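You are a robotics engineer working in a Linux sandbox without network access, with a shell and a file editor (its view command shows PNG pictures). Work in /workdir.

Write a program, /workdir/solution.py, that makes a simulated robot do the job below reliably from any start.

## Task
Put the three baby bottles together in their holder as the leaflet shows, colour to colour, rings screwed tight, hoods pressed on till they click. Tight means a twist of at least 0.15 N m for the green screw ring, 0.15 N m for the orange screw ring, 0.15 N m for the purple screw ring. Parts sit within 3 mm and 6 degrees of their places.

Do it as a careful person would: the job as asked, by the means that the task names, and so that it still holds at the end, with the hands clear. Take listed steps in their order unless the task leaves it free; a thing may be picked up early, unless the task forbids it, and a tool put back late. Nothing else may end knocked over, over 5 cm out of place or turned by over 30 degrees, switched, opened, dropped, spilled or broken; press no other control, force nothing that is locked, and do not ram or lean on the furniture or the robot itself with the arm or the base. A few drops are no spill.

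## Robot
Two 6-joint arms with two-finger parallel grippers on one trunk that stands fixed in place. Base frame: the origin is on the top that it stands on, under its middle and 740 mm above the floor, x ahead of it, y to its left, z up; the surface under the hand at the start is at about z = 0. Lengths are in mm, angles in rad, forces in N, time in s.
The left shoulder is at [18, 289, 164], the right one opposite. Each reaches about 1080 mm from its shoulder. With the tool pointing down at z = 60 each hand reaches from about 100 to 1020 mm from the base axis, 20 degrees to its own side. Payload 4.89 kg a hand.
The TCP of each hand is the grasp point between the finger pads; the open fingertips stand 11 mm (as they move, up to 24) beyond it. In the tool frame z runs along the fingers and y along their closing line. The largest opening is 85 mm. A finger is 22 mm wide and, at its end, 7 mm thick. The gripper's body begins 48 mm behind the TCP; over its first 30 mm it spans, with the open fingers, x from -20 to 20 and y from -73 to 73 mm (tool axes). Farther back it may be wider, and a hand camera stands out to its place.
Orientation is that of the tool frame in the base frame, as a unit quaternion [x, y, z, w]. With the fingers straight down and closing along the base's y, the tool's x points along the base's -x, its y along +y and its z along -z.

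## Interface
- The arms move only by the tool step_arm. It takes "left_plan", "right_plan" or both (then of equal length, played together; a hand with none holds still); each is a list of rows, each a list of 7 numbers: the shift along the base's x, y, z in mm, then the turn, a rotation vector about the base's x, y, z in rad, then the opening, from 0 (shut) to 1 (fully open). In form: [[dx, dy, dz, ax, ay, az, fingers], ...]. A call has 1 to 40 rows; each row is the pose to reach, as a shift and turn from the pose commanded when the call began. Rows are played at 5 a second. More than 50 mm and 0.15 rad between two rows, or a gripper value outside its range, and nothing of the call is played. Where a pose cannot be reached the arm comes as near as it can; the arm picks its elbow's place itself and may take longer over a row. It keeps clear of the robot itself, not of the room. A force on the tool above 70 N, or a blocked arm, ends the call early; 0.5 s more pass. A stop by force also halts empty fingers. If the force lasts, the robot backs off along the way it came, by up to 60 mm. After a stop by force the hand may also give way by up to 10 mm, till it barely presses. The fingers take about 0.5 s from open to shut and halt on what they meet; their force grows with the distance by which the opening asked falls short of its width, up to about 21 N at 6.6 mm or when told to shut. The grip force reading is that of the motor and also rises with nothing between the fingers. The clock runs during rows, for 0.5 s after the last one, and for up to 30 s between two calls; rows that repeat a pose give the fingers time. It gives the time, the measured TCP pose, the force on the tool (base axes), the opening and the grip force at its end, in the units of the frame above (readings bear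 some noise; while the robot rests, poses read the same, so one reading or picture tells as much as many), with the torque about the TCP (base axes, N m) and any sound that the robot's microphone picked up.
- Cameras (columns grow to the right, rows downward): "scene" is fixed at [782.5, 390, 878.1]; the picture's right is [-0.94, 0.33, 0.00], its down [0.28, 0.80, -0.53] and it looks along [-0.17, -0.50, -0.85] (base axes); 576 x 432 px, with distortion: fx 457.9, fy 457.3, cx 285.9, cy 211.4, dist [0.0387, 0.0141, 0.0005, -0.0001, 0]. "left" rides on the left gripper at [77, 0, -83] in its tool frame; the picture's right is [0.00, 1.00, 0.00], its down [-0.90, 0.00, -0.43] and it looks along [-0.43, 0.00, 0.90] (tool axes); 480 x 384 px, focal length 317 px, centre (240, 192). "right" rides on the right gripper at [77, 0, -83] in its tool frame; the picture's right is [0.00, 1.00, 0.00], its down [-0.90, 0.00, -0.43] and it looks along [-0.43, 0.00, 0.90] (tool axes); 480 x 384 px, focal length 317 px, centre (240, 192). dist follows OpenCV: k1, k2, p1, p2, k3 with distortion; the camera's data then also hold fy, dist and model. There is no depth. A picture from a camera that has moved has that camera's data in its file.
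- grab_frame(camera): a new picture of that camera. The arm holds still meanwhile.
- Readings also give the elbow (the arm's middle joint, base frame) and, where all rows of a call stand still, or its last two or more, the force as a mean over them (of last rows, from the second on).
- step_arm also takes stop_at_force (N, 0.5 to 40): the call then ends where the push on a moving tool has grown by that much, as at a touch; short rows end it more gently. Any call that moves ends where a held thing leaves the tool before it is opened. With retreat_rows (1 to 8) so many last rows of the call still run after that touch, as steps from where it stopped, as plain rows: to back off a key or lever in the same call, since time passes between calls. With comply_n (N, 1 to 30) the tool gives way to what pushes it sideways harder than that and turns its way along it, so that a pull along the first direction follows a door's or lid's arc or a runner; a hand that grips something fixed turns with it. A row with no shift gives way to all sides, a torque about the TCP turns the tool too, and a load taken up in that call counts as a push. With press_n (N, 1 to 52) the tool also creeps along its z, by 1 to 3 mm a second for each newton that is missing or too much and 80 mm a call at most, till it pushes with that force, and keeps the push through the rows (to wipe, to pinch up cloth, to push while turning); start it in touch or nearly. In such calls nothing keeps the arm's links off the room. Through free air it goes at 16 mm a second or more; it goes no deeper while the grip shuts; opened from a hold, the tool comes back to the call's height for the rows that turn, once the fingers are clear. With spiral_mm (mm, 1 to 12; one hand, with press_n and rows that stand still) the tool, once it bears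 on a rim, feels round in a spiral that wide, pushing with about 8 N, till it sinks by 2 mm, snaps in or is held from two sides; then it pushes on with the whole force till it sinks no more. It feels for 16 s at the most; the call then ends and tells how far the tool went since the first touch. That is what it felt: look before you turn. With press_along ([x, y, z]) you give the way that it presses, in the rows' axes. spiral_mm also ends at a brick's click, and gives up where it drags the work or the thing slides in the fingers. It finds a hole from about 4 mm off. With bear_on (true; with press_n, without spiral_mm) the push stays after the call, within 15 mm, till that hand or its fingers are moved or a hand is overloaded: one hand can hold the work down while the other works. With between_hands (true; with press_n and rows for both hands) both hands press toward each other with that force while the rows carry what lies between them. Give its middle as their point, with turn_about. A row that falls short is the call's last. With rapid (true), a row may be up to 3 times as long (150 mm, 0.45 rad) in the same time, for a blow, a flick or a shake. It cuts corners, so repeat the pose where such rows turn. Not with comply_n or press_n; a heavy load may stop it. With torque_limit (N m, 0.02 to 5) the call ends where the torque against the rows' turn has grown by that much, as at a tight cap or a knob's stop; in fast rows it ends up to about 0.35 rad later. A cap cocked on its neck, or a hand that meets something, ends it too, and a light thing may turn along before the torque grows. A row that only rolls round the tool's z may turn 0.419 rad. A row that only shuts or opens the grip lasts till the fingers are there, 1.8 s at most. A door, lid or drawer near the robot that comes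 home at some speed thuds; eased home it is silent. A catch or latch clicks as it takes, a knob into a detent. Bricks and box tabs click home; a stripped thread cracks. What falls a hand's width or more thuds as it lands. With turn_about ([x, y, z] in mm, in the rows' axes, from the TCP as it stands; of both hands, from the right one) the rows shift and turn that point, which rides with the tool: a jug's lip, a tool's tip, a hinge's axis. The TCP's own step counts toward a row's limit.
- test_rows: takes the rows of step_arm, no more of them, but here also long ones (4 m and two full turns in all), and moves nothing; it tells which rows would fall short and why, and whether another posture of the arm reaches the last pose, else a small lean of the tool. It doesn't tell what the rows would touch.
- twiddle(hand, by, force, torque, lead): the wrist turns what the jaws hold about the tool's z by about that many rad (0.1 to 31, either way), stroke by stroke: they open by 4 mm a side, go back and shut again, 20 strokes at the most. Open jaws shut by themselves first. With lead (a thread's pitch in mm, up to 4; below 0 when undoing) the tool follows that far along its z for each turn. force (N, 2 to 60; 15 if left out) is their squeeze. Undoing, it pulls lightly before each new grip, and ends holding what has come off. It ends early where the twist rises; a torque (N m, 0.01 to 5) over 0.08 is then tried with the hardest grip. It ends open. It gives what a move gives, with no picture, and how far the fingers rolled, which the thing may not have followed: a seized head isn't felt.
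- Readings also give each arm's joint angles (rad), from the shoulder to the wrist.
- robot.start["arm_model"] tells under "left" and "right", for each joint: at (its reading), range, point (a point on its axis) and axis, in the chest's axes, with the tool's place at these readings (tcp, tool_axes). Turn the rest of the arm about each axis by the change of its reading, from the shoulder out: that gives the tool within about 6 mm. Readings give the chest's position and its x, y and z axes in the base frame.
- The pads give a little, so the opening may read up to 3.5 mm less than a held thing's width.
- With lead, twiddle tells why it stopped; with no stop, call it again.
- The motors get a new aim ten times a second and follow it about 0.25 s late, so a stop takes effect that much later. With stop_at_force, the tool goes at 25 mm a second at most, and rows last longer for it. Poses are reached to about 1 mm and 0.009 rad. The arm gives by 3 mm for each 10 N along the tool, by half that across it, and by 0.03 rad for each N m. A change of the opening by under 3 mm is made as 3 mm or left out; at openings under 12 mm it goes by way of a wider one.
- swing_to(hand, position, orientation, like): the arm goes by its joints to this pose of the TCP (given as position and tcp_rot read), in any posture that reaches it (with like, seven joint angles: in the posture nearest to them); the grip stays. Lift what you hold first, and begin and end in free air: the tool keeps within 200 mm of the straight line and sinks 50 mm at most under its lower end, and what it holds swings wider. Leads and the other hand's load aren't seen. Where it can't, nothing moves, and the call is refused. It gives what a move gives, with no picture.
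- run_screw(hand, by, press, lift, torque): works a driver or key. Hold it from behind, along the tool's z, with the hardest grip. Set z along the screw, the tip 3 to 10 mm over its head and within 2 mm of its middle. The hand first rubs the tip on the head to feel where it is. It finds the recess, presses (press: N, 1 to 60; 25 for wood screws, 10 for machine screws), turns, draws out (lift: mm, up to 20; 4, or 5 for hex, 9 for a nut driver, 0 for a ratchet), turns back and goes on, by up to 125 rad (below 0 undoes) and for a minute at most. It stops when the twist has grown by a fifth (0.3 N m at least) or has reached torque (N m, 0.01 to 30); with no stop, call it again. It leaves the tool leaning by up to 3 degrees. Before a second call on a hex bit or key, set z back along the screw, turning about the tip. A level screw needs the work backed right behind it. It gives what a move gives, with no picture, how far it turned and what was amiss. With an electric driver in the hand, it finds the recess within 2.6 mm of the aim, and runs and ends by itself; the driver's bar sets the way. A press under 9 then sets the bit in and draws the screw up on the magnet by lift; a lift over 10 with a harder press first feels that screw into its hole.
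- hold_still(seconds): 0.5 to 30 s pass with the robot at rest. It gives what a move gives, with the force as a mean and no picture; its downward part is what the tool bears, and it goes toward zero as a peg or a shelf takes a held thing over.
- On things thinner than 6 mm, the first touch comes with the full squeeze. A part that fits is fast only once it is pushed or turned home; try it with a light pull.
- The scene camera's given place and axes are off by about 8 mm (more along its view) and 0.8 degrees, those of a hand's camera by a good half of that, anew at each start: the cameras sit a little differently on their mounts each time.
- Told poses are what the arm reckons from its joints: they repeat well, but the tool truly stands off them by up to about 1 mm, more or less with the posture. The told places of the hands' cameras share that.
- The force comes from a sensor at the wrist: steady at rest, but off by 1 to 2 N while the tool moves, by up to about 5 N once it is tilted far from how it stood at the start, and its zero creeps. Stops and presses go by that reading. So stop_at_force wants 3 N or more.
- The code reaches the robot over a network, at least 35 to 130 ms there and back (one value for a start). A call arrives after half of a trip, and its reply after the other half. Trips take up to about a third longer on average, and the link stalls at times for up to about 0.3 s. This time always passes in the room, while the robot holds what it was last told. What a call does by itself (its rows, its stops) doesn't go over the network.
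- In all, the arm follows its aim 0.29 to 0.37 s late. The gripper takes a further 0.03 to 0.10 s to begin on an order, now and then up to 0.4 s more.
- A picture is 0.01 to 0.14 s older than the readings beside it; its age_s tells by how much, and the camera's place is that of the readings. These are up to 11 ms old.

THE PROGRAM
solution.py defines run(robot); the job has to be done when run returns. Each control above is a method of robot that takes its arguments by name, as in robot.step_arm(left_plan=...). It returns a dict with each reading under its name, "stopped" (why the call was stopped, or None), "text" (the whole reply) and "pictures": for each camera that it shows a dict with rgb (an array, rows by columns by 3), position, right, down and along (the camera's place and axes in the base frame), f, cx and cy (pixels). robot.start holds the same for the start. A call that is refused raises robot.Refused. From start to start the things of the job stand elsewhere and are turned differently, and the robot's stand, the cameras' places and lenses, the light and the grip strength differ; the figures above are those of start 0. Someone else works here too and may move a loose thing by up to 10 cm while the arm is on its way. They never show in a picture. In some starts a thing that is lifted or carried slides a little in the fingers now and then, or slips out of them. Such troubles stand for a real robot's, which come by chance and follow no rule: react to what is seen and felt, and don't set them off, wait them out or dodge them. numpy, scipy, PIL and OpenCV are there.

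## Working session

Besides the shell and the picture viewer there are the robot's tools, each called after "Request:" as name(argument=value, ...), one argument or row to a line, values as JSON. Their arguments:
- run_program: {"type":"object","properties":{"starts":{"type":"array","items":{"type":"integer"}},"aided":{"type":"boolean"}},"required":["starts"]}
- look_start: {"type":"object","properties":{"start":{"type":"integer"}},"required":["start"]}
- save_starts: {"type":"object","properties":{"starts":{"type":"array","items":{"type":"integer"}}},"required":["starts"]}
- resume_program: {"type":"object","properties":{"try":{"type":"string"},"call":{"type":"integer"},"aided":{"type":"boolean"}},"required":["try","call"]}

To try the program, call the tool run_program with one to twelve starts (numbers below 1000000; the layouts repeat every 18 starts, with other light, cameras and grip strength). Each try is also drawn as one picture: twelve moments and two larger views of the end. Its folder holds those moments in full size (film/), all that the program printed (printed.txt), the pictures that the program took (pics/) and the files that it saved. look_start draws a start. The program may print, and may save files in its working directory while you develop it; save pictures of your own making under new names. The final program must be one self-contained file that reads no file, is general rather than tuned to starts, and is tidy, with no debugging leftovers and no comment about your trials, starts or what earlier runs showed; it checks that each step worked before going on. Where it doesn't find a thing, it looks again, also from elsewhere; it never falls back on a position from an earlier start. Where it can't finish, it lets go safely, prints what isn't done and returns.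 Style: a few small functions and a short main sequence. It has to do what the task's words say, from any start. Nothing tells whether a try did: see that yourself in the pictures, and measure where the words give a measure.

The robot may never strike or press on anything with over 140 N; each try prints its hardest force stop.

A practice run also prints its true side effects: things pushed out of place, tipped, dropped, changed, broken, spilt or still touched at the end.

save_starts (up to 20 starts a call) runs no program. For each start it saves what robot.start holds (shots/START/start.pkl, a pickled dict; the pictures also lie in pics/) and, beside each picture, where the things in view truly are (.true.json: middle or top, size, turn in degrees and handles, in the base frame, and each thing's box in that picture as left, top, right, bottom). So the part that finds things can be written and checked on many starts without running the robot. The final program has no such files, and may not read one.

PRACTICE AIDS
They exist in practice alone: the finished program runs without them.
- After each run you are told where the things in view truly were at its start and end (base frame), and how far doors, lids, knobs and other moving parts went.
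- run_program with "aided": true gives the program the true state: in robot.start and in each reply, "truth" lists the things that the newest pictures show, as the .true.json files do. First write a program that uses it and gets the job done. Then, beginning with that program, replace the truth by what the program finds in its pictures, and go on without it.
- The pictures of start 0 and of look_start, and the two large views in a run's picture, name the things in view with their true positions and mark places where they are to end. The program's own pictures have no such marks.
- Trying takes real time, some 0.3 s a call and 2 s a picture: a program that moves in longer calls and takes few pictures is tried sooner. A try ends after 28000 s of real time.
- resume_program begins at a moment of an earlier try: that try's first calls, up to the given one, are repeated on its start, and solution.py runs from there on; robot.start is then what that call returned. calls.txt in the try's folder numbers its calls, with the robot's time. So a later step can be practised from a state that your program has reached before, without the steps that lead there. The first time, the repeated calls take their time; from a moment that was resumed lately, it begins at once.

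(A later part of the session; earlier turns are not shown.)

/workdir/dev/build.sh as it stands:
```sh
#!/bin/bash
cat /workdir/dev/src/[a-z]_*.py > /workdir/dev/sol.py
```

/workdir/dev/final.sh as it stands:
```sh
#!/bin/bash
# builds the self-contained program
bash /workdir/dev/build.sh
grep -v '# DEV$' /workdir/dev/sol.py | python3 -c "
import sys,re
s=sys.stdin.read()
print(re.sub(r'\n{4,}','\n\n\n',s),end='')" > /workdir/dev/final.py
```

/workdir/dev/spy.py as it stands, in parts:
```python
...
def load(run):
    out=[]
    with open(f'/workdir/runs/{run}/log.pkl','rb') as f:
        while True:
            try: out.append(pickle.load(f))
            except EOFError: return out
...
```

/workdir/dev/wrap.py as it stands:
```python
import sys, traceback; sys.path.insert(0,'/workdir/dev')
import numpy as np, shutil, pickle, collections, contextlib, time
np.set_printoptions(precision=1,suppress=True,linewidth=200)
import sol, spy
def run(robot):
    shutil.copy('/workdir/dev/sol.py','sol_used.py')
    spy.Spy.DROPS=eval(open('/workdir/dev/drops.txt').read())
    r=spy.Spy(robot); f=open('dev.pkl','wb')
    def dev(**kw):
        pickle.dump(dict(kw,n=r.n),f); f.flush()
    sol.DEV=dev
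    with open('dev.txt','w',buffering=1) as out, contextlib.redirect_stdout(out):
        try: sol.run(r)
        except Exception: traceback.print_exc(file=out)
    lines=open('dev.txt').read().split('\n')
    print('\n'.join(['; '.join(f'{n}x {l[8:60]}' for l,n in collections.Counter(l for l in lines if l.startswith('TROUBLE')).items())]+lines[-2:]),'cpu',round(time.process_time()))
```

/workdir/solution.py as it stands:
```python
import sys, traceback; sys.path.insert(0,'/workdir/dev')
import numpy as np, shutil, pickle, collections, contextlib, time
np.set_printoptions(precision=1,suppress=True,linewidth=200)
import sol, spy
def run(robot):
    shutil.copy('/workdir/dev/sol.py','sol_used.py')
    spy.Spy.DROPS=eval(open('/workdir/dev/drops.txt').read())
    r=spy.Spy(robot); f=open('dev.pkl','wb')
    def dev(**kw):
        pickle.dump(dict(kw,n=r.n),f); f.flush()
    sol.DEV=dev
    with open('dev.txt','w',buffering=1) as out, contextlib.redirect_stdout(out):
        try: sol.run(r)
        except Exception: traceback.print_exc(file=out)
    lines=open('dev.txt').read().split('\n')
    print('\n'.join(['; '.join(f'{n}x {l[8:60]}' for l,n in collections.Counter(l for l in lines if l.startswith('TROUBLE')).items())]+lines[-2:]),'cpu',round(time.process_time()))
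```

Request:
run_program(
  starts=[44,45,46,47,48],
)

```text
start 44: the program ran to its end; ended at 1035 s after 503 calls; force stops 0; side effects: none; picture: runs/032_start44/film.png
truly, at the start (base frame, mm): bottle holder middle [503.0, -62.0, 19.0], turned -59.0 degrees; green banded bottle middle [675.0, 229.0, 55.0], turned -180.0 degrees; vent tube middle [672.0, 69.0, 12.0], turned 99.0 degrees; rubber teat middle [678.0, -345.0, 22.0], turned 162.0 degrees; orange banded bottle middle [644.0, -422.0, 55.0], turned -68.0 degrees; vent tube middle [607.0, 137.0, 11.0], turned 142.0 degrees; rubber teat middle [554.0, -376.0, 22.0], turned -156.0 degrees; purple banded bottle middle [635.0, -257.0, 55.0], turned -67.0 degrees; vent tube middle [584.0, 233.0, 11.0], turned 139.0 degrees; rubber teat middle [404.0, 142.0, 22.0], turned -122.0 degrees; green screw ring middle [540.0, 110.0, 11.0], turned -180.0 degrees; green bottle hood middle [495.0, 230.0, 23.0], turned 90.0 degrees; orange screw ring middle [540.0, 170.0, 11.0], turned 90.0 degrees; orange bottle hood middle [475.0, 170.0, 23.0], turned 90.0 degrees; purple screw ring middle [475.0, 110.0, 11.0], turned -180.0 degrees; purple bottle hood middle [435.0, 230.0, 23.0], turned -90.0 degrees
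truly, at the end (base frame, mm): bottle holder middle [503.0, -62.0, 19.0], turned -60.0 degrees; green banded bottle middle [465.0, 12.0, 67.0], turned 55.0 degrees; orange banded bottle middle [507.0, -60.0, 67.0], turned -137.0 degrees; purple banded bottle middle [550.0, -132.0, 67.0], turned -165.0 degrees; green screw ring middle [465.0, 12.0, 122.0], turned -142.0 degrees; green bottle hood middle [465.0, 13.0, 150.0], turned 42.0 degrees; orange screw ring middle [507.0, -60.0, 122.0], turned 87.0 degrees; orange bottle hood middle [507.0, -60.0, 150.0], turned 64.0 degrees; purple screw ring middle [550.0, -132.0, 122.0], turned -149.0 degrees; purple bottle hood middle [550.0, -132.0, 150.0], turned -127.0 degrees
1x things at the hood are not as they were
All three bottles are put together.
 cpu 168

start 45: the program ran to its end; ended at 1067 s after 528 calls; force stops 0; side effects: none; picture: runs/032_start45/film.png
truly, at the start (base frame, mm): bottle holder middle [389.0, 19.0, 19.0], turned -103.0 degrees; green banded bottle middle [219.0, 373.0, 55.0], turned -88.0 degrees; vent tube middle [291.0, 309.0, 11.0], turned 84.0 degrees; rubber teat middle [661.0, -109.0, 22.0], turned -174.0 degrees; orange banded bottle middle [528.0, -94.0, 55.0], turned -143.0 degrees; vent tube middle [265.0, 253.0, 11.0], turned -169.0 degrees; rubber teat middle [599.0, -151.0, 22.0], turned -134.0 degrees; purple banded bottle middle [591.0, -7.0, 55.0], turned -133.0 degrees; vent tube middle [183.0, 282.0, 11.0], turned -85.0 degrees; rubber teat middle [96.0, 96.0, 22.0], turned 120.0 degrees; green screw ring middle [362.0, 225.0, 11.0], turned 60.0 degrees; green bottle hood middle [117.0, 230.0, 23.0], turned 135.0 degrees; orange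 screw ring middle [211.0, 205.0, 11.0], turned -127.0 degrees; orange bottle hood middle [145.0, 173.0, 23.0], turned 135.0 degrees; purple screw ring middle [187.0, 131.0, 11.0], turned 135.0 degrees; purple bottle hood middle [63.0, 194.0, 23.0], turned -47.0 degrees
truly, at the end (base frame, mm): bottle holder middle [389.0, 19.0, 19.0], turned -103.0 degrees; green banded bottle middle [413.0, 100.0, 67.0], turned -104.0 degrees; orange banded bottle middle [394.0, 17.0, 67.0], turned 124.0 degrees; purple banded bottle middle [375.0, -65.0, 67.0], turned 116.0 degrees; green screw ring middle [413.0, 100.0, 122.0], turned 121.0 degrees; green bottle hood middle [413.0, 100.0, 150.0], turned -125.0 degrees; orange screw ring middle [394.0, 17.0, 122.0], turned -126.0 degrees; orange bottle hood middle [394.0, 17.0, 150.0], turned 140.0 degrees; purple screw ring middle [375.0, -65.0, 122.0], turned 135.0 degrees; purple bottle hood middle [375.0, -65.0, 150.0], turned -34.0 degrees; bottle set leaflet middle [177.0, -231.0, 133.0], turned 123.0 degrees
1x the teat has slipped
All three bottles are put together.
 cpu 141

start 46: the program ran to its end; ended at 1015 s after 507 calls; force stops 0; side effects: none; picture: runs/032_start46/film.png
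truly, at the start (base frame, mm): bottle holder middle [507.0, -107.0, 19.0], turned -108.0 degrees; green banded bottle middle [667.0, 249.0, 55.0], turned 54.0 degrees; vent tube middle [674.0, 144.0, 11.0], turned 46.0 degrees; rubber teat middle [668.0, -338.0, 22.0], turned 172.0 degrees; orange banded bottle middle [662.0, -261.0, 55.0], turned 167.0 degrees; vent tube middle [614.0, 150.0, 11.0], turned 130.0 degrees; rubber teat middle [546.0, -361.0, 22.0], turned 175.0 degrees; purple banded bottle middle [648.0, -434.0, 55.0], turned 163.0 degrees; vent tube middle [574.0, 259.0, 11.0], turned -123.0 degrees; rubber teat middle [402.0, 89.0, 22.0], turned -128.0 degrees; green screw ring middle [540.0, 110.0, 11.0], turned -180.0 degrees; green bottle hood middle [495.0, 230.0, 23.0], turned 90.0 degrees; orange screw ring middle [540.0, 170.0, 11.0], turned -180.0 degrees; orange bottle hood middle [475.0, 170.0, 23.0], turned 90.0 degrees; purple screw ring middle [475.0, 110.0, 11.0], turned -180.0 degrees; purple bottle hood middle [435.0, 230.0, 23.0], turned -90.0 degrees
truly, at the end (base frame, mm): bottle holder middle [507.0, -107.0, 19.0], turned -108.0 degrees; green banded bottle middle [538.0, -30.0, 67.0], turned -85.0 degrees; orange banded bottle middle [512.0, -109.0, 67.0], turned 138.0 degrees; purple banded bottle middle [485.0, -188.0, 67.0], turned 177.0 degrees; green screw ring middle [538.0, -30.0, 122.0], turned -126.0 degrees; green bottle hood middle [538.0, -30.0, 150.0], turned 31.0 degrees; orange screw ring middle [512.0, -109.0, 122.0], turned -129.0 degrees; orange bottle hood middle [512.0, -109.0, 150.0], turned 50.0 degrees; purple screw ring middle [485.0, -188.0, 122.0], turned -159.0 degrees; purple bottle hood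 middle [485.0, -188.0, 150.0], turned -126.0 degrees

All three bottles are put together.
 cpu 160

start 47: the program ran to its end; ended at 1005 s after 497 calls; force stops 0; side effects: none; picture: runs/032_start47/film.png
truly, at the start (base frame, mm): bottle holder middle [519.0, -60.0, 19.0], turned 15.0 degrees; green banded bottle middle [663.0, 253.0, 55.0], turned -177.0 degrees; vent tube middle [663.0, 109.0, 11.0], turned 42.0 degrees; rubber teat middle [644.0, -359.0, 22.0], turned -176.0 degrees; orange banded bottle middle [622.0, -434.0, 55.0], turned -176.0 degrees; vent tube middle [612.0, 137.0, 11.0], turned 137.0 degrees; rubber teat middle [562.0, -327.0, 22.0], turned 155.0 degrees; purple banded bottle middle [623.0, -238.0, 55.0], turned 15.0 degrees; vent tube middle [581.0, 255.0, 11.0], turned -126.0 degrees; rubber teat middle [399.0, 80.0, 22.0], turned 41.0 degrees; green screw ring middle [540.0, 110.0, 11.0], turned -180.0 degrees; green bottle hood middle [495.0, 230.0, 23.0], turned 90.0 degrees; orange screw ring middle [540.0, 170.0, 11.0], turned 90.0 degrees; orange bottle hood middle [475.0, 170.0, 23.0], turned 90.0 degrees; purple screw ring middle [472.0, 105.0, 11.0], turned -172.0 degrees; purple bottle hood middle [432.0, 255.0, 23.0], turned -92.0 degrees
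truly, at the end (base frame, mm): bottle holder middle [519.0, -60.0, 19.0], turned 14.0 degrees; green banded bottle middle [438.0, -76.0, 67.0], turned 35.0 degrees; orange banded bottle middle [520.0, -55.0, 67.0], turned -6.0 degrees; purple banded bottle middle [601.0, -35.0, 67.0], turned -56.0 degrees; green screw ring middle [438.0, -76.0, 122.0], turned 167.0 degrees; green bottle hood middle [438.0, -76.0, 150.0], turned 22.0 degrees; orange screw ring middle [520.0, -55.0, 122.0], turned 124.0 degrees; orange bottle hood middle [520.0, -55.0, 150.0], turned 67.0 degrees; purple screw ring middle [601.0, -35.0, 122.0], turned -112.0 degrees; purple bottle hood middle [601.0, -35.0, 150.0], turned -113.0 degrees

All three bottles are put together.
 cpu 166

start 48: the program ran to its end; ended at 1027 s after 553 calls; force stops 0; side effects: none; picture: runs/032_start48/film.png
truly, at the start (base frame, mm): bottle holder middle [390.0, 67.0, 19.0], turned 115.0 degrees; green banded bottle middle [227.0, 361.0, 55.0], turned -155.0 degrees; vent tube middle [329.0, 271.0, 11.0], turned 102.0 degrees; rubber teat middle [661.0, -99.0, 22.0], turned -142.0 degrees; orange banded bottle middle [540.0, -85.0, 55.0], turned -133.0 degrees; vent tube middle [266.0, 247.0, 11.0], turned -174.0 degrees; rubber teat middle [618.0, -135.0, 22.0], turned -139.0 degrees; purple banded bottle middle [592.0, -1.0, 55.0], turned -143.0 degrees; vent tube middle [153.0, 312.0, 11.0], turned -79.0 degrees; rubber teat middle [137.0, 45.0, 22.0], turned -17.0 degrees; green screw ring middle [233.0, 177.0, 11.0], turned -135.0 degrees; green bottle hood middle [117.0, 230.0, 23.0], turned 135.0 degrees; orange screw ring middle [191.0, 219.0, 11.0], turned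 -135.0 degrees; orange bottle hood middle [145.0, 173.0, 23.0], turned 135.0 degrees; purple screw ring middle [187.0, 131.0, 11.0], turned 135.0 degrees; purple bottle hood middle [74.0, 187.0, 23.0], turned -45.0 degrees
truly, at the end (base frame, mm): bottle holder middle [389.0, 65.0, 19.0], turned 115.0 degrees; green banded bottle middle [421.0, -14.0, 67.0], turned 132.0 degrees; orange banded bottle middle [387.0, 63.0, 67.0], turned 117.0 degrees; purple banded bottle middle [351.0, 139.0, 67.0], turned 137.0 degrees; green screw ring middle [421.0, -14.0, 122.0], turned -92.0 degrees; green bottle hood middle [421.0, -14.0, 150.0], turned 138.0 degrees; orange screw ring middle [387.0, 63.0, 122.0], turned -152.0 degrees; orange bottle hood middle [387.0, 63.0, 150.0], turned 144.0 degrees; purple screw ring middle [351.0, 139.0, 122.0], turned 151.0 degrees; purple bottle hood middle [351.0, 139.0, 150.0], turned 81.0 degrees; bottle set leaflet middle [188.0, -252.0, 133.0], turned 129.0 degrees
1x the fingers did not close on the teat; 1x things at the teat are not as they were; 2x the teat has slipped
All three bottles are put together.
 cpu 154
```

```bash
cd /workdir; for s in 44 45 48; do echo == $s; grep -v "holder \[\|ring grip\|^mount\|  load" runs/032_start$s/dev.txt | grep -B5 -A6 TROUBLE | sed 's/next_step\///; s/advance\///; s/ \+/ /g' | cut -c1-140; done; grep -h "stroke 50" runs/032_*/dev.txt | sed 's/ \+/ /g'; grep -c snap runs/032_*/dev.txt; python3 - <<'EOF'
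import sys; sys.path.insert(0,'/workdir/dev')
import spy,numpy as np
for s in (44,45,46,47,48):
    log=spy.load(f'032_start{s}')
    print(s,[round(l[1].get('left_plan',l[1].get('right_plan'))[-1][0]) for l in log if l[3].endswith('lift/slide/step')])
EOF
```

```text
== 44
 [466] click/press/step: ['heard: snap']
 click 20 [-0. -0.1 -1.3] [-1.4 1.8 20.2] True
plan hood purple left [436.2 229.7 23. ] [0. 0.] 11.0
 gone hood purple [436.2 229.7 23. ] 0.0
 found hood purple [368.4 276.1 23. ] 0.0 0.84
TROUBLE things at the hood are not as they were
plan hood purple left [368.4 276.1 23. ] [0. 0.] 11.2
 gripped 46.0 12.6
 lowered [ 0.3 -0.1 0. ] [0.1 0.1 1.9] 48.7
 verify hood [-0.1 0.1 1.5] 0.1 0.8 0.99
 [499] click/slide/step: stopped in row 10 (left hand): the force on the tool changed by as much as was asked []
 touch [0.3 0.1 0.3]
== 45
 lowered [ 0.2 -0.7 0.1] [ 0.2 -0.6 1.8] 23.5
 verify teat [0. 0.6 1.2] 2.0 0.62 0.87
plan teat purple left [ 660.7 -107.6 22. ] [0. 0.] 10.5
 gripped 23.5 12.4
 [247] fit/pick/lift/slide/step: stopped in row 4 (left hand): the held thing left the tool []
TROUBLE the teat has slipped
 verify teat [0. 0. 0.] 0.0 0.29 0.0
look [ 624.6 -108. 0. ] [('teat', None)]
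 found teat None [ 652.9 -107.5 22. ] 0.0 0.64
plan teat purple left [ 652.9 -107.5 22. ] [0. 0.] 10.5
 gripped 23.5 4.9
 lowered [-0.5 -0.4 -0.5] [-0.2 -0.3 2.5] 23.5
== 48
 gripped 23.2 5.8
 lowered [ 0.7 -0.1 -0.3] [-0.4 -0.2 0.7] 23.2
 verify teat [ 0.1 -0.7 0.8] 1.6 0.62 0.95
plan teat green left [659.7 -99.3 22. ] [0. 0.] 10.6
 gripped 21.6 0.1
TROUBLE the fingers did not close on the teat
plan teat green left [660.2 -99.9 22. ] [0. 0.] 10.6
 gone teat None [660.2 -99.9 22. ] 0.02
 found teat None [597.2 -25.9 22. ] 0.0 0.5
TROUBLE things at the teat are not as they were
plan teat green left [597.2 -25.9 22. ] [0. 0.] 10.8
 gripped 23.2 6.0
 [259] fit/pick/lift/slide/step: stopped in row 4 (left hand): the held thing left the tool []
TROUBLE the teat has slipped
 verify teat [0. 0. 0.] 0.0 0.35 0.0
look [597.4 -26.2 0. ] [('teat', None)]
 found teat None [595.8 -26.3 22. ] 0.0 0.59
plan teat green left [595.8 -26.3 22. ] [0. 0.] 10.8
 gripped 22.8 11.8
 [279] fit/pick/lift/slide/step: stopped in row 4 (left hand): the held thing left the tool []
TROUBLE the teat has slipped
 verify teat [0. 0. 0.] 0.0 0.34 0.0
look [596.4 -26.5 0. ] [('teat', None)]
 found teat None [595.3 -27.1 22. ] 0.0 0.6
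plan teat green left [595.3 -27.1 22. ] [0. 0.] 10.8
 gripped 23.2 4.6
 lowered [-0.1 -0.3 -0.1] [-0.2 -0.2 0.1] 23.2
 stroke 50 148.3 [464. 8.6 148.4] 0.31 0.41 [-10.8 -4.3 51.5]
 stroke 50 148.4 [506.3 -64. 148.3] 0.38 0.41 [-8.1 -1. 50.2]
 stroke 50 148.2 [ 548.5 -138. 148.4] 0.29 0.41 [-11.5 -4.6 48.6]
 stroke 50 148.0 [411.1 102.2 148. ] [-0.4 -0.7 1.7]
 stroke 50 148.0 [392.6 17.1 148.1] 0.25 0.28 [ 1.3 0.1 49.1]
 stroke 50 147.8 [375.5 -63. 147.7] 0.37 0.38 [-1.1 4.3 48.4]
 stroke 50 148.4 [ 484.5 -187.6 148.6] [-1.4 -0.3 1.7]
 stroke 50 148.5 [537.6 -29.1 148.7] [-1.8 0.4 3.2]
 stroke 50 148.4 [ 510.7 -108.4 148.6] [-0.3 0.3 2.8]
 stroke 50 148.4 [518.9 -55.6 148.2] 0.46 0.4 [-6.9 -0.1 49.7]
 stroke 50 148.4 [438.1 -75.8 148.1] 0.46 0.55 [-9.1 2.4 53.3]
 stroke 50 148.2 [601.2 -35.3 148.2] [0.1 0.9 4.5]
 stroke 50 148.8 [350.6 140.1 149. ] [-0.1 0.4 2.9]
 stroke 50 149.1 [386.8 62.6 148.5] 0.31 0.37 [-0.4 6.2 52.1]
 stroke 50 149.2 [420.5 -13.6 149. ] [-0.4 -0.1 3.2]
runs/032_start44/dev.txt:3
runs/032_start45/dev.txt:3
runs/032_start46/dev.txt:3
runs/032_start47/dev.txt:3
runs/032_start48/dev.txt:3
44 [-45, -35, -65, -8, -65, 0, 0, 0, -65, 0, 0, 0, 0, 0, 0]
45 [0, 0, 0, 0, 0, 0, 0, 0, -61, -52, 0, 0, 0, 0, 0, 0]
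46 [-63, -65, -30, 0, -14, -65, 0, 0, -65, 0, 0, 0, 0, 0, 0]
47 [-64, -23, -22, -12, -63, 0, 0, 0, -44, 0, 0, 0, 0, 0, 0]
48 [0, 0, 0, 0, 0, 0, 0, -17, 0, 0, 0, 0, 0, 0, 0, 0, 0]
```

```bash
cd /workdir; ls; ls dev dev/src; cat dev/drops.txt; bash dev/final.sh; wc dev/final.py; diff <(cat dev/wrap.py) solution.py && echo wrapper
```

```text
dev
pics
runs
shots
solution.py
start0
tmp
dev:
__pycache__
build.sh
data.py
drops.txt
ed.py
final.py
final.sh
inhand.py
kin.py
lib.py
rep.py
show.sh
sol.py
spy.py
src
u.py
vis0.py
wrap.py

dev/src:
a_geometry.py
b_arm.py
c_vision.py
d_find.py
e_plan.py
f_hand.py
g_table.py
h_cell.py
i_job.py
{}
 1423  8511 70064 dev/final.py
wrapper
```

```bash
cd /workdir; sed -n 1,480p dev/final.py
```

```text
"""Puts three baby bottles together in their holder.

Every part is a solid of revolution. Its outline serves both to find it in the
pictures of the hand cameras and to plan moves that keep clear of it.
Lengths are in mm, angles in rad, forces in N, twists in N m.
"""
import collections
import contextlib
import functools
import itertools

import cv2
import numpy as np
from scipy.spatial.transform import Rotation

X, Y, Z = np.eye(3)
COLOURS = ("green", "orange", "purple")


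class Trouble(Exception):
    """A step did not go as planned."""


# ---------------------------------------------------------------- geometry

def unit(v):
    return v / np.linalg.norm(v, axis=-1, keepdims=True)


def turn(rotation_vector):
    return Rotation.from_rotvec(rotation_vector).as_matrix()


def turn_between(start, end):
    return Rotation.from_matrix(end @ np.swapaxes(start, -1, -2)).as_rotvec()


def tool_axes(yaw, lean=0.0):
    """Fingers down and tipped by `lean` toward `yaw`, the way that the camera looks."""
    return turn(np.multiply.outer(yaw, Z)) @ turn(-lean * Y) @ np.diag([-1.0, 1.0, -1.0])


def yaw_of(axes):
    """The way that the camera of a tool with these axes looks."""
    return np.arctan2(-axes[0, 1], axes[1, 1])


def level_grid(reach, step):
    line = np.arange(-reach, reach + step / 2, step)
    return np.array([(x, y, 0.0) for x in line for y in line])


def circle(radius, step):
    return np.linspace(0, 2 * np.pi, int(2 * np.pi * radius / step) + 1, endpoint=False)


class Shape:
    """An outline in the x-z plane, swept round z or, with half_width, along y."""
    CELL, BORDER = 0.5, 100.0

    def __init__(self, outline, creases=(), half_width=None):
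        self.outline, self.creases, self.half_width = np.array(outline, float), creases, half_width
        self.radius, self.height = np.abs(self.outline).max(0)
        self.size = np.linalg.norm([self.radius, half_width or 0, self.height / 2])
        sections = [self.outline] if half_width else [self.outline, self.outline * [-1, 1]]
        self.corner = self.outline.min(0) - self.BORDER
        cells = ((self.outline.max(0) + self.BORDER - self.corner) / self.CELL).astype(int)
        solid = np.zeros(cells[::-1], np.uint8)
        for section in sections:
            cv2.fillPoly(solid, [np.int32((section - self.corner) / self.CELL * 8)], 1, shift=3)
        outside, inside = (cv2.distanceTransform(m, cv2.DIST_L2, 0) for m in (1 - solid, solid))
        self.field = (outside - np.maximum(inside - 1, 0)) * self.CELL
        self.skin = self.surface(9.0)

    def distance(self, points):
        x, y, z = np.moveaxis(points, -1, 0)
        across = x if self.half_width else np.hypot(x, y)
        row, column = (np.clip((value - low) / self.CELL + 0.5, 0, n - 1).astype(int) for value, low, n
                       in zip((z, across), self.corner[::-1], self.field.shape))
        flat = self.field[row, column]
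        if not self.half_width:
            return flat
        beyond = np.abs(y) - self.half_width
        return np.where(beyond > 0, np.hypot(beyond, np.maximum(flat, 0)), flat)

    def surface(self, step):
        """Points on the swept outline."""
        points = []
        for a, b in zip(self.outline, self.outline[1:]):
            for r, z in np.linspace(a, b, int(np.linalg.norm(b - a) / step) + 1, endpoint=False):
                if self.half_width:
                    points += [(r, y, z) for y in np.arange(-self.half_width, self.half_width, step)]
                else:
                    points += [(r * np.cos(angle), r * np.sin(angle), z) for angle in circle(r, step)]
        return np.array(points)

    def contour(self, eye, step):
        """Points of the rims and creases that face `eye`, and the ways that lead off the solid."""
        run = np.diff(self.outline, axis=0)
        normal = unit(run[:, ::-1] * [1, -1])
        far, bearing = np.hypot(*eye[:2]), np.arctan2(eye[1], eye[0])
        rows = []
        for i, (r, z) in enumerate(self.outline[:-1]):
            angle = circle(r, step)
            if i:
                before, after = (n[0] * (far * np.cos(angle - bearing) - r) + n[1] * (eye[2] - z) > 0
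                                 for n in normal[i - 1:i + 1])
                shown = before | after if i in self.creases else before != after
                rows += [(a, r, z, *(normal[i - 1] + normal[i]), 0, 1, 0) for a in angle[shown]]
            touch = r * normal[i, 0] - normal[i, 1] * (eye[2] - z)
            if abs(touch) < abs(normal[i, 0]) * far:
                count = int(np.linalg.norm(run[i]) / step) + 1
                aside = np.arccos(touch / normal[i, 0] / far)
                rows += [(bearing + side * aside, *(self.outline[i] + run[i] * (k + 0.5) / count),
                          *normal[i], run[i, 0], 0, run[i, 1]) for k in range(count) for side in (1, -1)]
        angle, r, z, out_r, out_z, *tangent = np.array(rows).T
        spin = Rotation.from_rotvec(np.outer(angle, Z))
        points = spin.apply(np.column_stack([r, 0 * r, z]))
        outward = spin.apply(np.column_stack([out_r, 0 * r, out_z]))
        return points, off_edge(points, spin.apply(np.column_stack(tangent)), outward, eye)


class Board(Shape):
    """A leaning sheet on a stand; the first side of its outline is the sheet."""

    def contour(self, eye, step):
        foot, top = (np.array([x, 0, z]) for x, z in self.outline[:2])
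        half = self.half_width * Y
        corners = np.array([foot - half, foot + half, top + half, top - half])
        sides = np.roll(corners, -1, 0) - corners
        along = np.arange(0.05, 0.96, step / 100)[:, None, None]
        points = (corners + along * sides).reshape(-1, 3)
        return points, off_edge(points, np.tile(sides, (len(along), 1)), points - corners.mean(0), eye)


def off_edge(points, tangents, outward, eye):
    """Directions across an edge and across the line of sight, on the side of `outward`."""
    across = unit(np.cross(tangents, eye - points))
    return across * np.where((across * outward).sum(1, keepdims=True) < 0, -1, 1)


SHAPES = {
    "bottle": Shape([(0, 0), (24.9, 0), (27, 3), (27, 70), (27, 81), (27, 82.5), (18.9, 95), (18.75, 110),
                     (15.75, 110), (15.75, 94), (0, 94)], creases=(3, 7, 8)),
    "band": Shape([(27, 70), (27.1, 70), (27.1, 81), (27, 81), (27, 70)]),
    "vent": Shape([(0, 0), (3.4, 0), (4.6, 2), (5, 47), (15.2, 62), (15.2, 69.5), (18.4, 69.7), (18.4, 74),
                   (15, 74), (14, 71.5), (0, 71.5)], creases=(7,)),
    "teat": Shape([(0, 0), (13, 0), (13.4, 2.2), (18.4, 2.3), (18.4, 5), (13.9, 5), (14, 15.6), (11.4, 23),
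                   (5.4, 29), (5, 41), (4, 43.7), (0, 44)], creases=(4,)),
    "ring": Shape([(20.3, 18.6), (20.3, 0), (24.5, 0), (24.5, 16), (21.2, 16), (21.2, 22), (14.2, 22),
                   (14.2, 18.6), (20.3, 18.6)], creases=(3, 5, 6)),
    "hood": Shape([(0, 44), (14, 44), (20, 35), (21.5, 0), (24.6, 0), (24.7, 16), (23.6, 26), (22.1, 35.3),
                   (19.8, 41.3), (15.1, 46), (0, 46)], creases=(9,)),
    "socket": Shape([(27.55, 0), (31.9, 0), (31.9, 26), (27.55, 26), (27.55, 0)], creases=(1, 2, 3)),
    "plate": Shape([(-125, 0), (125, 0), (125, 12), (-125, 12)], half_width=56),
    "leaflet": Board([(75, 0), (-75, 259), (-78, 257), (68, 3), (-113, 3), (-113, 0)], half_width=211),
    "ribs": Shape([(72, 0), (-42, 197), (-112, 0)], half_width=128),
}


class Thing:
    """A shape at a place: `origin` is the middle of its foot and the columns of `axes` are its x, y, z."""

    def __init__(self, kind, colour, origin=0 * Z, axes=np.eye(3)):
        self.kind, self.colour, self.shape = kind, colour, SHAPES[kind]
        self.origin, self.axes = np.array(origin, float), axes

    def at(self, origin, axes=None):
        return Thing(self.kind, self.colour, origin, self.axes if axes is None else axes)

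    @property
    def middle(self):
        return self.world(self.shape.height / 2 * Z)

    @property
    def paint(self):
        return {"bottle": "white", "leaflet": "white", "vent": "blue", "teat": "amber"}.get(self.kind, self.colour)

    @property
    def tilt(self):
        return np.arccos(np.clip(unit(self.axes[:, 2])[2], -1, 1))

    @property
    def top(self):
        return self.world(self.shape.height * Z)

    @property
    def pieces(self):
        """The thing, paint by paint."""
        return [self, Thing("band", self.colour, self.origin, self.axes)] if self.kind == "bottle" else [self]

    def world(self, points):
        return points @ self.axes.T + self.origin

    def local(self, points):
        return (points - self.origin) @ np.linalg.inv(self.axes).T

    def distance(self, points):
        return self.shape.distance(self.local(points))


def displaced(things, pivot, shift, warp=np.eye(3)):
    """The things turned as one body about `pivot`, then shifted."""
    return [t.at(pivot + shift + warp @ (t.origin - pivot), warp @ t.axes) for t in things]


def clearance(points, things, limit=90.0):
    """Each point's distance from the nearest of the things, up to `limit`."""
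    nearest = np.full(points.shape[:-1], limit)
    for thing in things:
        near = ((points - thing.middle) ** 2).sum(-1) < (thing.shape.size + limit) ** 2
        nearest[near] = np.minimum(nearest[near], thing.distance(points[near]))
    return nearest


# ---------------------------------------------------------------- arm and gripper

SIDE = {"left": 1, "right": -1}
JOINT_LOW = np.array([-2.95, -1.55, 0.2, -1.14, 0.3, -3.04])
JOINT_HIGH = np.array([2.95, 1.94, 2.85, 4.75, 2.85, 3.04])
CAMERA = np.array([77.0, 0.0, -83.0])
UPPER_ARM, FOREARM, WRIST_OFFSET, WRIST, TOOL = 425.0, 392.0, 134.0, 100.0, 242.0


def base_of(hand):
    return np.array([60.0, 420.0 * SIDE[hand], 164.0])


def heading(angle):
    return np.stack([np.cos(angle), np.sin(angle), 0 * angle], -1)


def forward(hand, joints):
    """TCP, tool axes and links (start, end, radius) for joint angles, also for many at once."""
    side = SIDE[hand]
    q = np.moveaxis(joints, -1, 0)[..., None]
    ahead = heading(-side * q[0, ..., 0])
    inward = -side * np.cross(Z, ahead)
    shoulder = base_of(hand) + 0 * ahead
    elbow = shoulder + UPPER_ARM * (np.sin(q[1]) * ahead + np.cos(q[1]) * Z)
    wrist = elbow + FOREARM * (np.sin(q[1] + q[2]) * ahead + np.cos(q[1] + q[2]) * Z)
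    pitch = q[1] + q[2] - q[3]
    link = np.cos(pitch) * ahead - np.sin(pitch) * Z
    knuckle = wrist + WRIST_OFFSET * inward
    flange = knuckle + WRIST * link
    z = np.cos(q[4]) * inward - side * np.sin(q[4]) * np.cross(inward, link)
    x = -np.cos(q[5]) * link + side * np.sin(q[5]) * np.cross(z, link)
    links = [(shoulder, shoulder + 158 * inward, 60), (shoulder + 138 * inward, elbow + 138 * inward, 52),
             (elbow + 150 * inward, elbow, 60), (elbow, wrist, 44), (wrist - 20 * inward, knuckle, 44),
             (knuckle - 30 * link, flange, 44), (flange - 30 * z, flange + 125 * z, 42)]
    return flange + TOOL * z, np.stack([x, np.cross(z, x), z], -1), links


def inverse(hand, tcp, axes):
    """Joint angles for tool poses, with the elbow up; nan where a pose is out of reach."""
    side, x, z = SIDE[hand], axes[..., 0], axes[..., 2]
    flange = tcp - TOOL * z - base_of(hand)
    with np.errstate(invalid="ignore"):
        swing = np.arctan2(flange[..., 1], flange[..., 0]) + side * np.arcsin(
            WRIST_OFFSET / np.hypot(flange[..., 0], flange[..., 1]))
        ahead = heading(swing)
        left = np.cross(Z, ahead)
        link = unit(np.cross(z, left))
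        wrist = flange - WRIST * link
        out, up = (wrist * ahead).sum(-1), wrist[..., 2]
        elbow = np.arccos((out ** 2 + up ** 2 - UPPER_ARM ** 2 - FOREARM ** 2) / (2 * UPPER_ARM * FOREARM))
        lift = np.arctan2(out, up) - np.arctan2(FOREARM * np.sin(elbow), UPPER_ARM + FOREARM * np.cos(elbow))
        pitch = (lift + elbow + np.arctan2(link[..., 2], (link * ahead).sum(-1)) + 1.3) % (2 * np.pi) - 1.3
        roll = side * np.arctan2((x * np.cross(z, link)).sum(-1), -(x * link).sum(-1))
        return np.stack([-side * swing, lift, elbow, pitch, np.arccos(-side * (z * left).sum(-1)), roll], -1)


def within_limits(joints, spare=0.0):
    return np.all((joints > JOINT_LOW + spare) & (joints < JOINT_HIGH - spare), -1)


def fingertip(gap):
    """How far the fingertips stand beyond the TCP."""
    return np.sqrt(57.15 ** 2 - (gap / 2 - 5.7) ** 2) - 32.95


def gripper_boxes(gap):
    """The gripper and its camera as boxes (low corner, high corner) in the tool frame."""
    tip, half = fingertip(gap), gap / 2
    finger = np.array([[(-11, half, tip - 6), (11, half + 7.5, tip)],
                       [(-11, half, tip - 38), (11, half + 13, tip - 6)],
                       [(-15, half, tip - 58), (15, half + 33, tip - 36)],
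                       [(-19, 0, -110), (19, 73, -47)]])
    body = [[(-56, -30, -130), (38, 30, -76)], [(38, -25, -120), (102, 25, -72)]]
    return np.concatenate([finger, np.sort(finger * [1, -1, 1], axis=1), body])


def box_points(low, high):
    """Points on the faces of a box, the denser the smaller it is."""
    step = 6 + np.median(high - low) / 6
    grid = np.array(list(itertools.product(*(np.linspace(a, b, int((b - a) / step) + 2) for a, b in zip(low, high)))))
    return grid[((grid == low) | (grid == high)).any(1)]


# ---------------------------------------------------------------- pictures

# Each paint is a stretch in log(red / green), log(blue / green), taken from the table's colour, and a width.
PAINTS = {"green": ((-0.42, -0.08), (-0.8, -0.45), 0.09), "orange": ((0.22, -0.25), (0.5, -0.7), 0.07),
          "purple": ((0.05, 0.6), (0.3, 1.0), 0.1), "blue": ((-0.36, 0.44), (-0.55, 0.58), 0.06),
          "white": ((-0.12, 0.2), (-0.2, 0.32), 0.05), "amber": ((0.0, -0.1), (0.06, -0.22), 0.03),
          "wood": ((-0.02, 0.04), (0.04, -0.02), 0.03)}


def sample(image, pixels):
    flat = pixels.reshape(-1, 2).astype(np.float32)
    rows = np.pad(flat, ((0, -len(flat) % 512 + 512), (0, 0))).reshape(-1, 512, 2)
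    values = cv2.remap(image, rows, None, cv2.INTER_LINEAR).reshape(-1, *image.shape[2:])
    return values[:len(flat)].reshape(pixels.shape[:-1] + image.shape[2:])


def blur(image, sigma):
    return cv2.GaussianBlur(image, (0, 0), sigma)


def chroma(rgb):
    logs = np.log(blur(rgb.astype(np.float32), 0.7) + 8)
    return logs[..., ::2] - logs[..., 1:2]


def table_chroma(pictures):
    """The commonest wood-like colour on the top just ahead of the robot."""
    points, values = level_grid(200, 5) + 280 * X, []
    for picture in pictures:
        seen = (points - picture["position"]) @ np.column_stack([picture[k] for k in ("right", "down", "along")])
        pixels = picture["f"] * seen[:, :2] / np.maximum(seen[:, 2:], 1) + [picture["cx"], picture["cy"]]
        values.append(sample(chroma(picture["rgb"]), pixels))
    values, wood = np.concatenate(values), np.array([0.21, -0.34])
    for width in (0.15, 0.1, 0.07, 0.05, 0.04):
        wood = np.median(values[np.linalg.norm(values - wood, axis=1) < width], 0)
    return wood


def paint_maps(rgb, wood):
    """For each paint, how likely each pixel is to show it."""
    values, odds = chroma(rgb) - wood, {}
    for name, (start, end, width) in PAINTS.items():
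        run, offset = np.subtract(end, start), values - start
        offset -= np.clip(offset @ run / (run @ run), 0, 1)[..., None] * run
        odds[name] = (1 + (offset ** 2).sum(-1) / width ** 2) ** -3
    total = sum(odds.values())
    return {name: (value / total).astype(np.float32) for name, value in odds.items()}


def grain_map(lab):
    """The direction of the edge at each pixel as a doubled angle, weighted by its strength."""
    dx, dy = (cv2.Sobel(lab, cv2.CV_32F, *order, scale=1 / 8) for order in ((1, 0), (0, 1)))
    xx, xy, yy = (blur((a * b).sum(-1), 0.8) for a, b in ((dx, dx), (dx, dy), (dy, dy)))
    return np.dstack([xx - yy, 2 * xy]) / (xx + yy + 2.0)[..., None]


class View:
    """A picture of a hand's camera, less the robot. `mount`, shared by that camera's views, corrects its place."""

    def __init__(self, picture, tcp, axes, gap, links, mount, wood):
        self.mount, self.focal = mount, picture["f"]
        self.centre = np.array([picture["cx"], picture["cy"]]) - 0.5
        self.told_eye = np.array(picture["position"])
        self.told_axes = np.column_stack([picture[k] for k in ("right", "down", "along")])
        self.lab = blur(cv2.cvtColor(picture["rgb"].astype(np.float32) / 255, cv2.COLOR_RGB2Lab), 0.7)
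        self.paint, self.grain = paint_maps(picture["rgb"], wood), grain_map(self.lab)
        self.free = self.beside_fingers(tcp, axes, gap)
        for start, end, radius in links:
            points = np.linspace(start, end, 40)
            for depth, pixel in zip((points - self.eye) @ self.told_axes[:, 2], self.project(points)):
                if depth > 150:
                    cv2.circle(self.free, np.int32(pixel), int(self.focal * radius / depth), 0, -1)

    @property
    def eye(self):
        return self.told_eye + self.told_axes @ self.mount[:3]

    def project(self, points):
        seen = (points - self.eye) @ (self.told_axes @ turn(self.mount[3:] / 200))
        return self.centre + self.focal * seen[..., :2] / np.maximum(seen[..., 2:], 1.0)

    def beside_fingers(self, tcp, axes, gap):
        """1 where neither a finger nor the picture's edge is near."""
        fingers = np.zeros(self.lab.shape[:2], np.uint8)
        for low, high in gripper_boxes(gap)[:8]:
            corners = np.array(list(itertools.product(*zip(low, high)))) @ axes.T + tcp
            cv2.fillConvexPoly(fingers, cv2.convexHull(np.int32(self.project(corners))), 1)
        dark = (self.lab[..., 0] < 50) & (np.hypot(self.lab[..., 1], self.lab[..., 2]) < 12)
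        fingers |= cv2.dilate(fingers, np.ones((41, 41))) & cv2.morphologyEx(
            np.uint8(dark), cv2.MORPH_OPEN, np.ones((5, 5)))
        return np.pad(1 - cv2.dilate(fingers, np.ones((7, 7)))[3:-3, 3:-3], 3).astype(np.float32)

    def contour(self, thing, others=()):
        """The thing's unhidden contour: points in its frame, ways off it, and which lie on its silhouette."""
        step = max(np.linalg.norm(self.eye - thing.middle) / self.focal * 2.5, 1.5)
        points, across = thing.shape.contour(thing.local(self.eye), step)
        sight = unit(thing.local(self.eye) - points)[:, None] * np.arange(1, 2 * thing.shape.size, 1.5)[:, None]
        shown = thing.shape.distance(points[:, None] + sight).min(1) > -0.4
        beside = (points + 1.5 * across)[:, None]
        outer = thing.shape.distance(np.concatenate([beside + sight, beside - sight], 1)).min(1) > 0
        shown &= self.reaches(thing.world(points), others)
        return points[shown], across[shown], outer[shown]

    def reaches(self, points, things):
        """Whether the lines of sight to the points miss all the things."""
        sight, free = unit(self.eye - points), np.ones(len(points), bool)
        for thing in things:
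            along = ((thing.middle - points) * sight).sum(1, keepdims=True)
            near = np.linalg.norm(points + along * sight - thing.middle, axis=1) < thing.shape.size
            steps = np.maximum(along[near] + np.linspace(-1, 1, 60) * thing.shape.size, 2.0)
            nearest = thing.distance(points[near, None] + steps[..., None] * sight[near, None]).min(1)
            free[near] &= nearest > max(thing.shape.size / 60 - 1.5, 0)
        return free

    def shows(self, thing, others):
        """Whether most of the thing is in plain sight."""
        points = thing.world(thing.shape.skin[::3])
        in_picture = sample(self.free, self.project(points))
        return (sample(self.free, self.project(thing.middle)) > 0 and in_picture.mean() > 0.75
                and (in_picture * self.reaches(points, others)).mean() > 0.75)

    def pixels(self, thing, points, across):
        """Contour points in the picture, with their outward normals there."""
        pixels = self.project(thing.world(points))
        along = unit(np.cross(across, points - thing.local(self.eye)))
        normals = unit(self.project(thing.world(points + 0.1 * along)) - pixels)[:, ::-1] * [1, -1]
        outward = self.project(thing.world(points + 0.1 * across)) - pixels
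        return pixels, normals * np.sign((normals * outward).sum(1, keepdims=True))

    def unexplained(self, things):
        """1 where the picture shows neither fingers nor any of the things."""
        free = self.free.copy()
        for thing in things:
            cv2.fillConvexPoly(free, cv2.convexHull(np.int32(self.project(thing.world(thing.shape.skin)))), 0)
        return free


# ---------------------------------------------------------------- finding things

REST_TILTS = {"bottle": (0, 90), "vent": (79, 180), "teat": (0, 110), "ring": (0, 90, 180), "hood": (0, 90, 180)}
BAND_HUES = {"green": 2.8, "orange": 0.8, "purple": -0.9}
ON_TABLE = (20, 20, 0.01, 0.01, 0.01, 20)


def support(views, body, others, shifts=np.zeros((1, 3)), margin=2.0):
    """How well edges and colours bear out the body's things at each shift: 0 not at all, 1 wholly."""
    total, count = np.zeros(len(shifts)), np.full(len(shifts), 15.0)
    for view, thing in itertools.product(views, body):
        if not sample(view.free, view.project(thing.world(thing.shape.skin))).any():
            continue
        points, across, outer = view.contour(thing, [t for t in (*others, *body) if t is not thing])
        normals = view.pixels(thing, points, across)[1]
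        pixels = view.project(thing.world(points) + shifts[:, None])
        doubled = np.column_stack([normals[:, 0] ** 2 - normals[:, 1] ** 2, 2 * normals.prod(1)])
        edge = (sample(view.grain, pixels) * doubled).sum(-1)
        inside, outside = (sample(view.paint[thing.paint], pixels + way * margin * normals) for way in (-1, 1))
        seen = sample(view.free, pixels)
        total += (seen * (edge + inside - outer * outside)).sum(1) / 2
        count += seen.sum(1)
    return total / count


def edge_matches(view, thing, others, reach):
    """For each contour point, the picture's edge within `reach` pixels: (points, pixels, normals, weights)."""
    points, across, outer = view.contour(thing, others)
    pixels, normals = view.pixels(thing, points, across)
    offsets = np.arange(-reach - 1, reach + 1.01, 0.5)
    line, normal = pixels[:, None] + normals[:, None] * offsets[:, None], normals[:, None]
    lab = sum(sample(view.lab, line + k * normal[..., ::-1] * [1, -1]) for k in (-1, 0, 1)) / 3
    slope = np.linalg.norm(lab[:, 2:] - lab[:, :-2], axis=-1)
    before, here, after = slope[:, :-2], slope[:, 1:-1], slope[:, 2:]
    inside, outside = (sample(view.paint[thing.paint], line[:, 2:-2] + way * 1.5 * normal) for way in (-1, 1))
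    peak = (here > before) & (here >= after) & (here > 1.2)
    peak &= (outer[:, None] & (inside > outside + 0.25)) | ((reach < 2.5) & (inside > 0.25))
    best = np.arange(len(points)), np.argmax(peak * np.sqrt(here) * np.exp(-(offsets[2:-2] / reach) ** 2), 1)
    offset = offsets[2:-2][best[1]] + ((after - before) / np.maximum(2 * here - before - after, 1e-6))[best] / 4
    weights = peak[best] * np.minimum(here[best] / 4, 1) * (sample(view.free, line).min(1) > 0.5)
    return points, pixels + normals * offset[:, None], normals, weights


def robust_step(residuals, x, scale):
```

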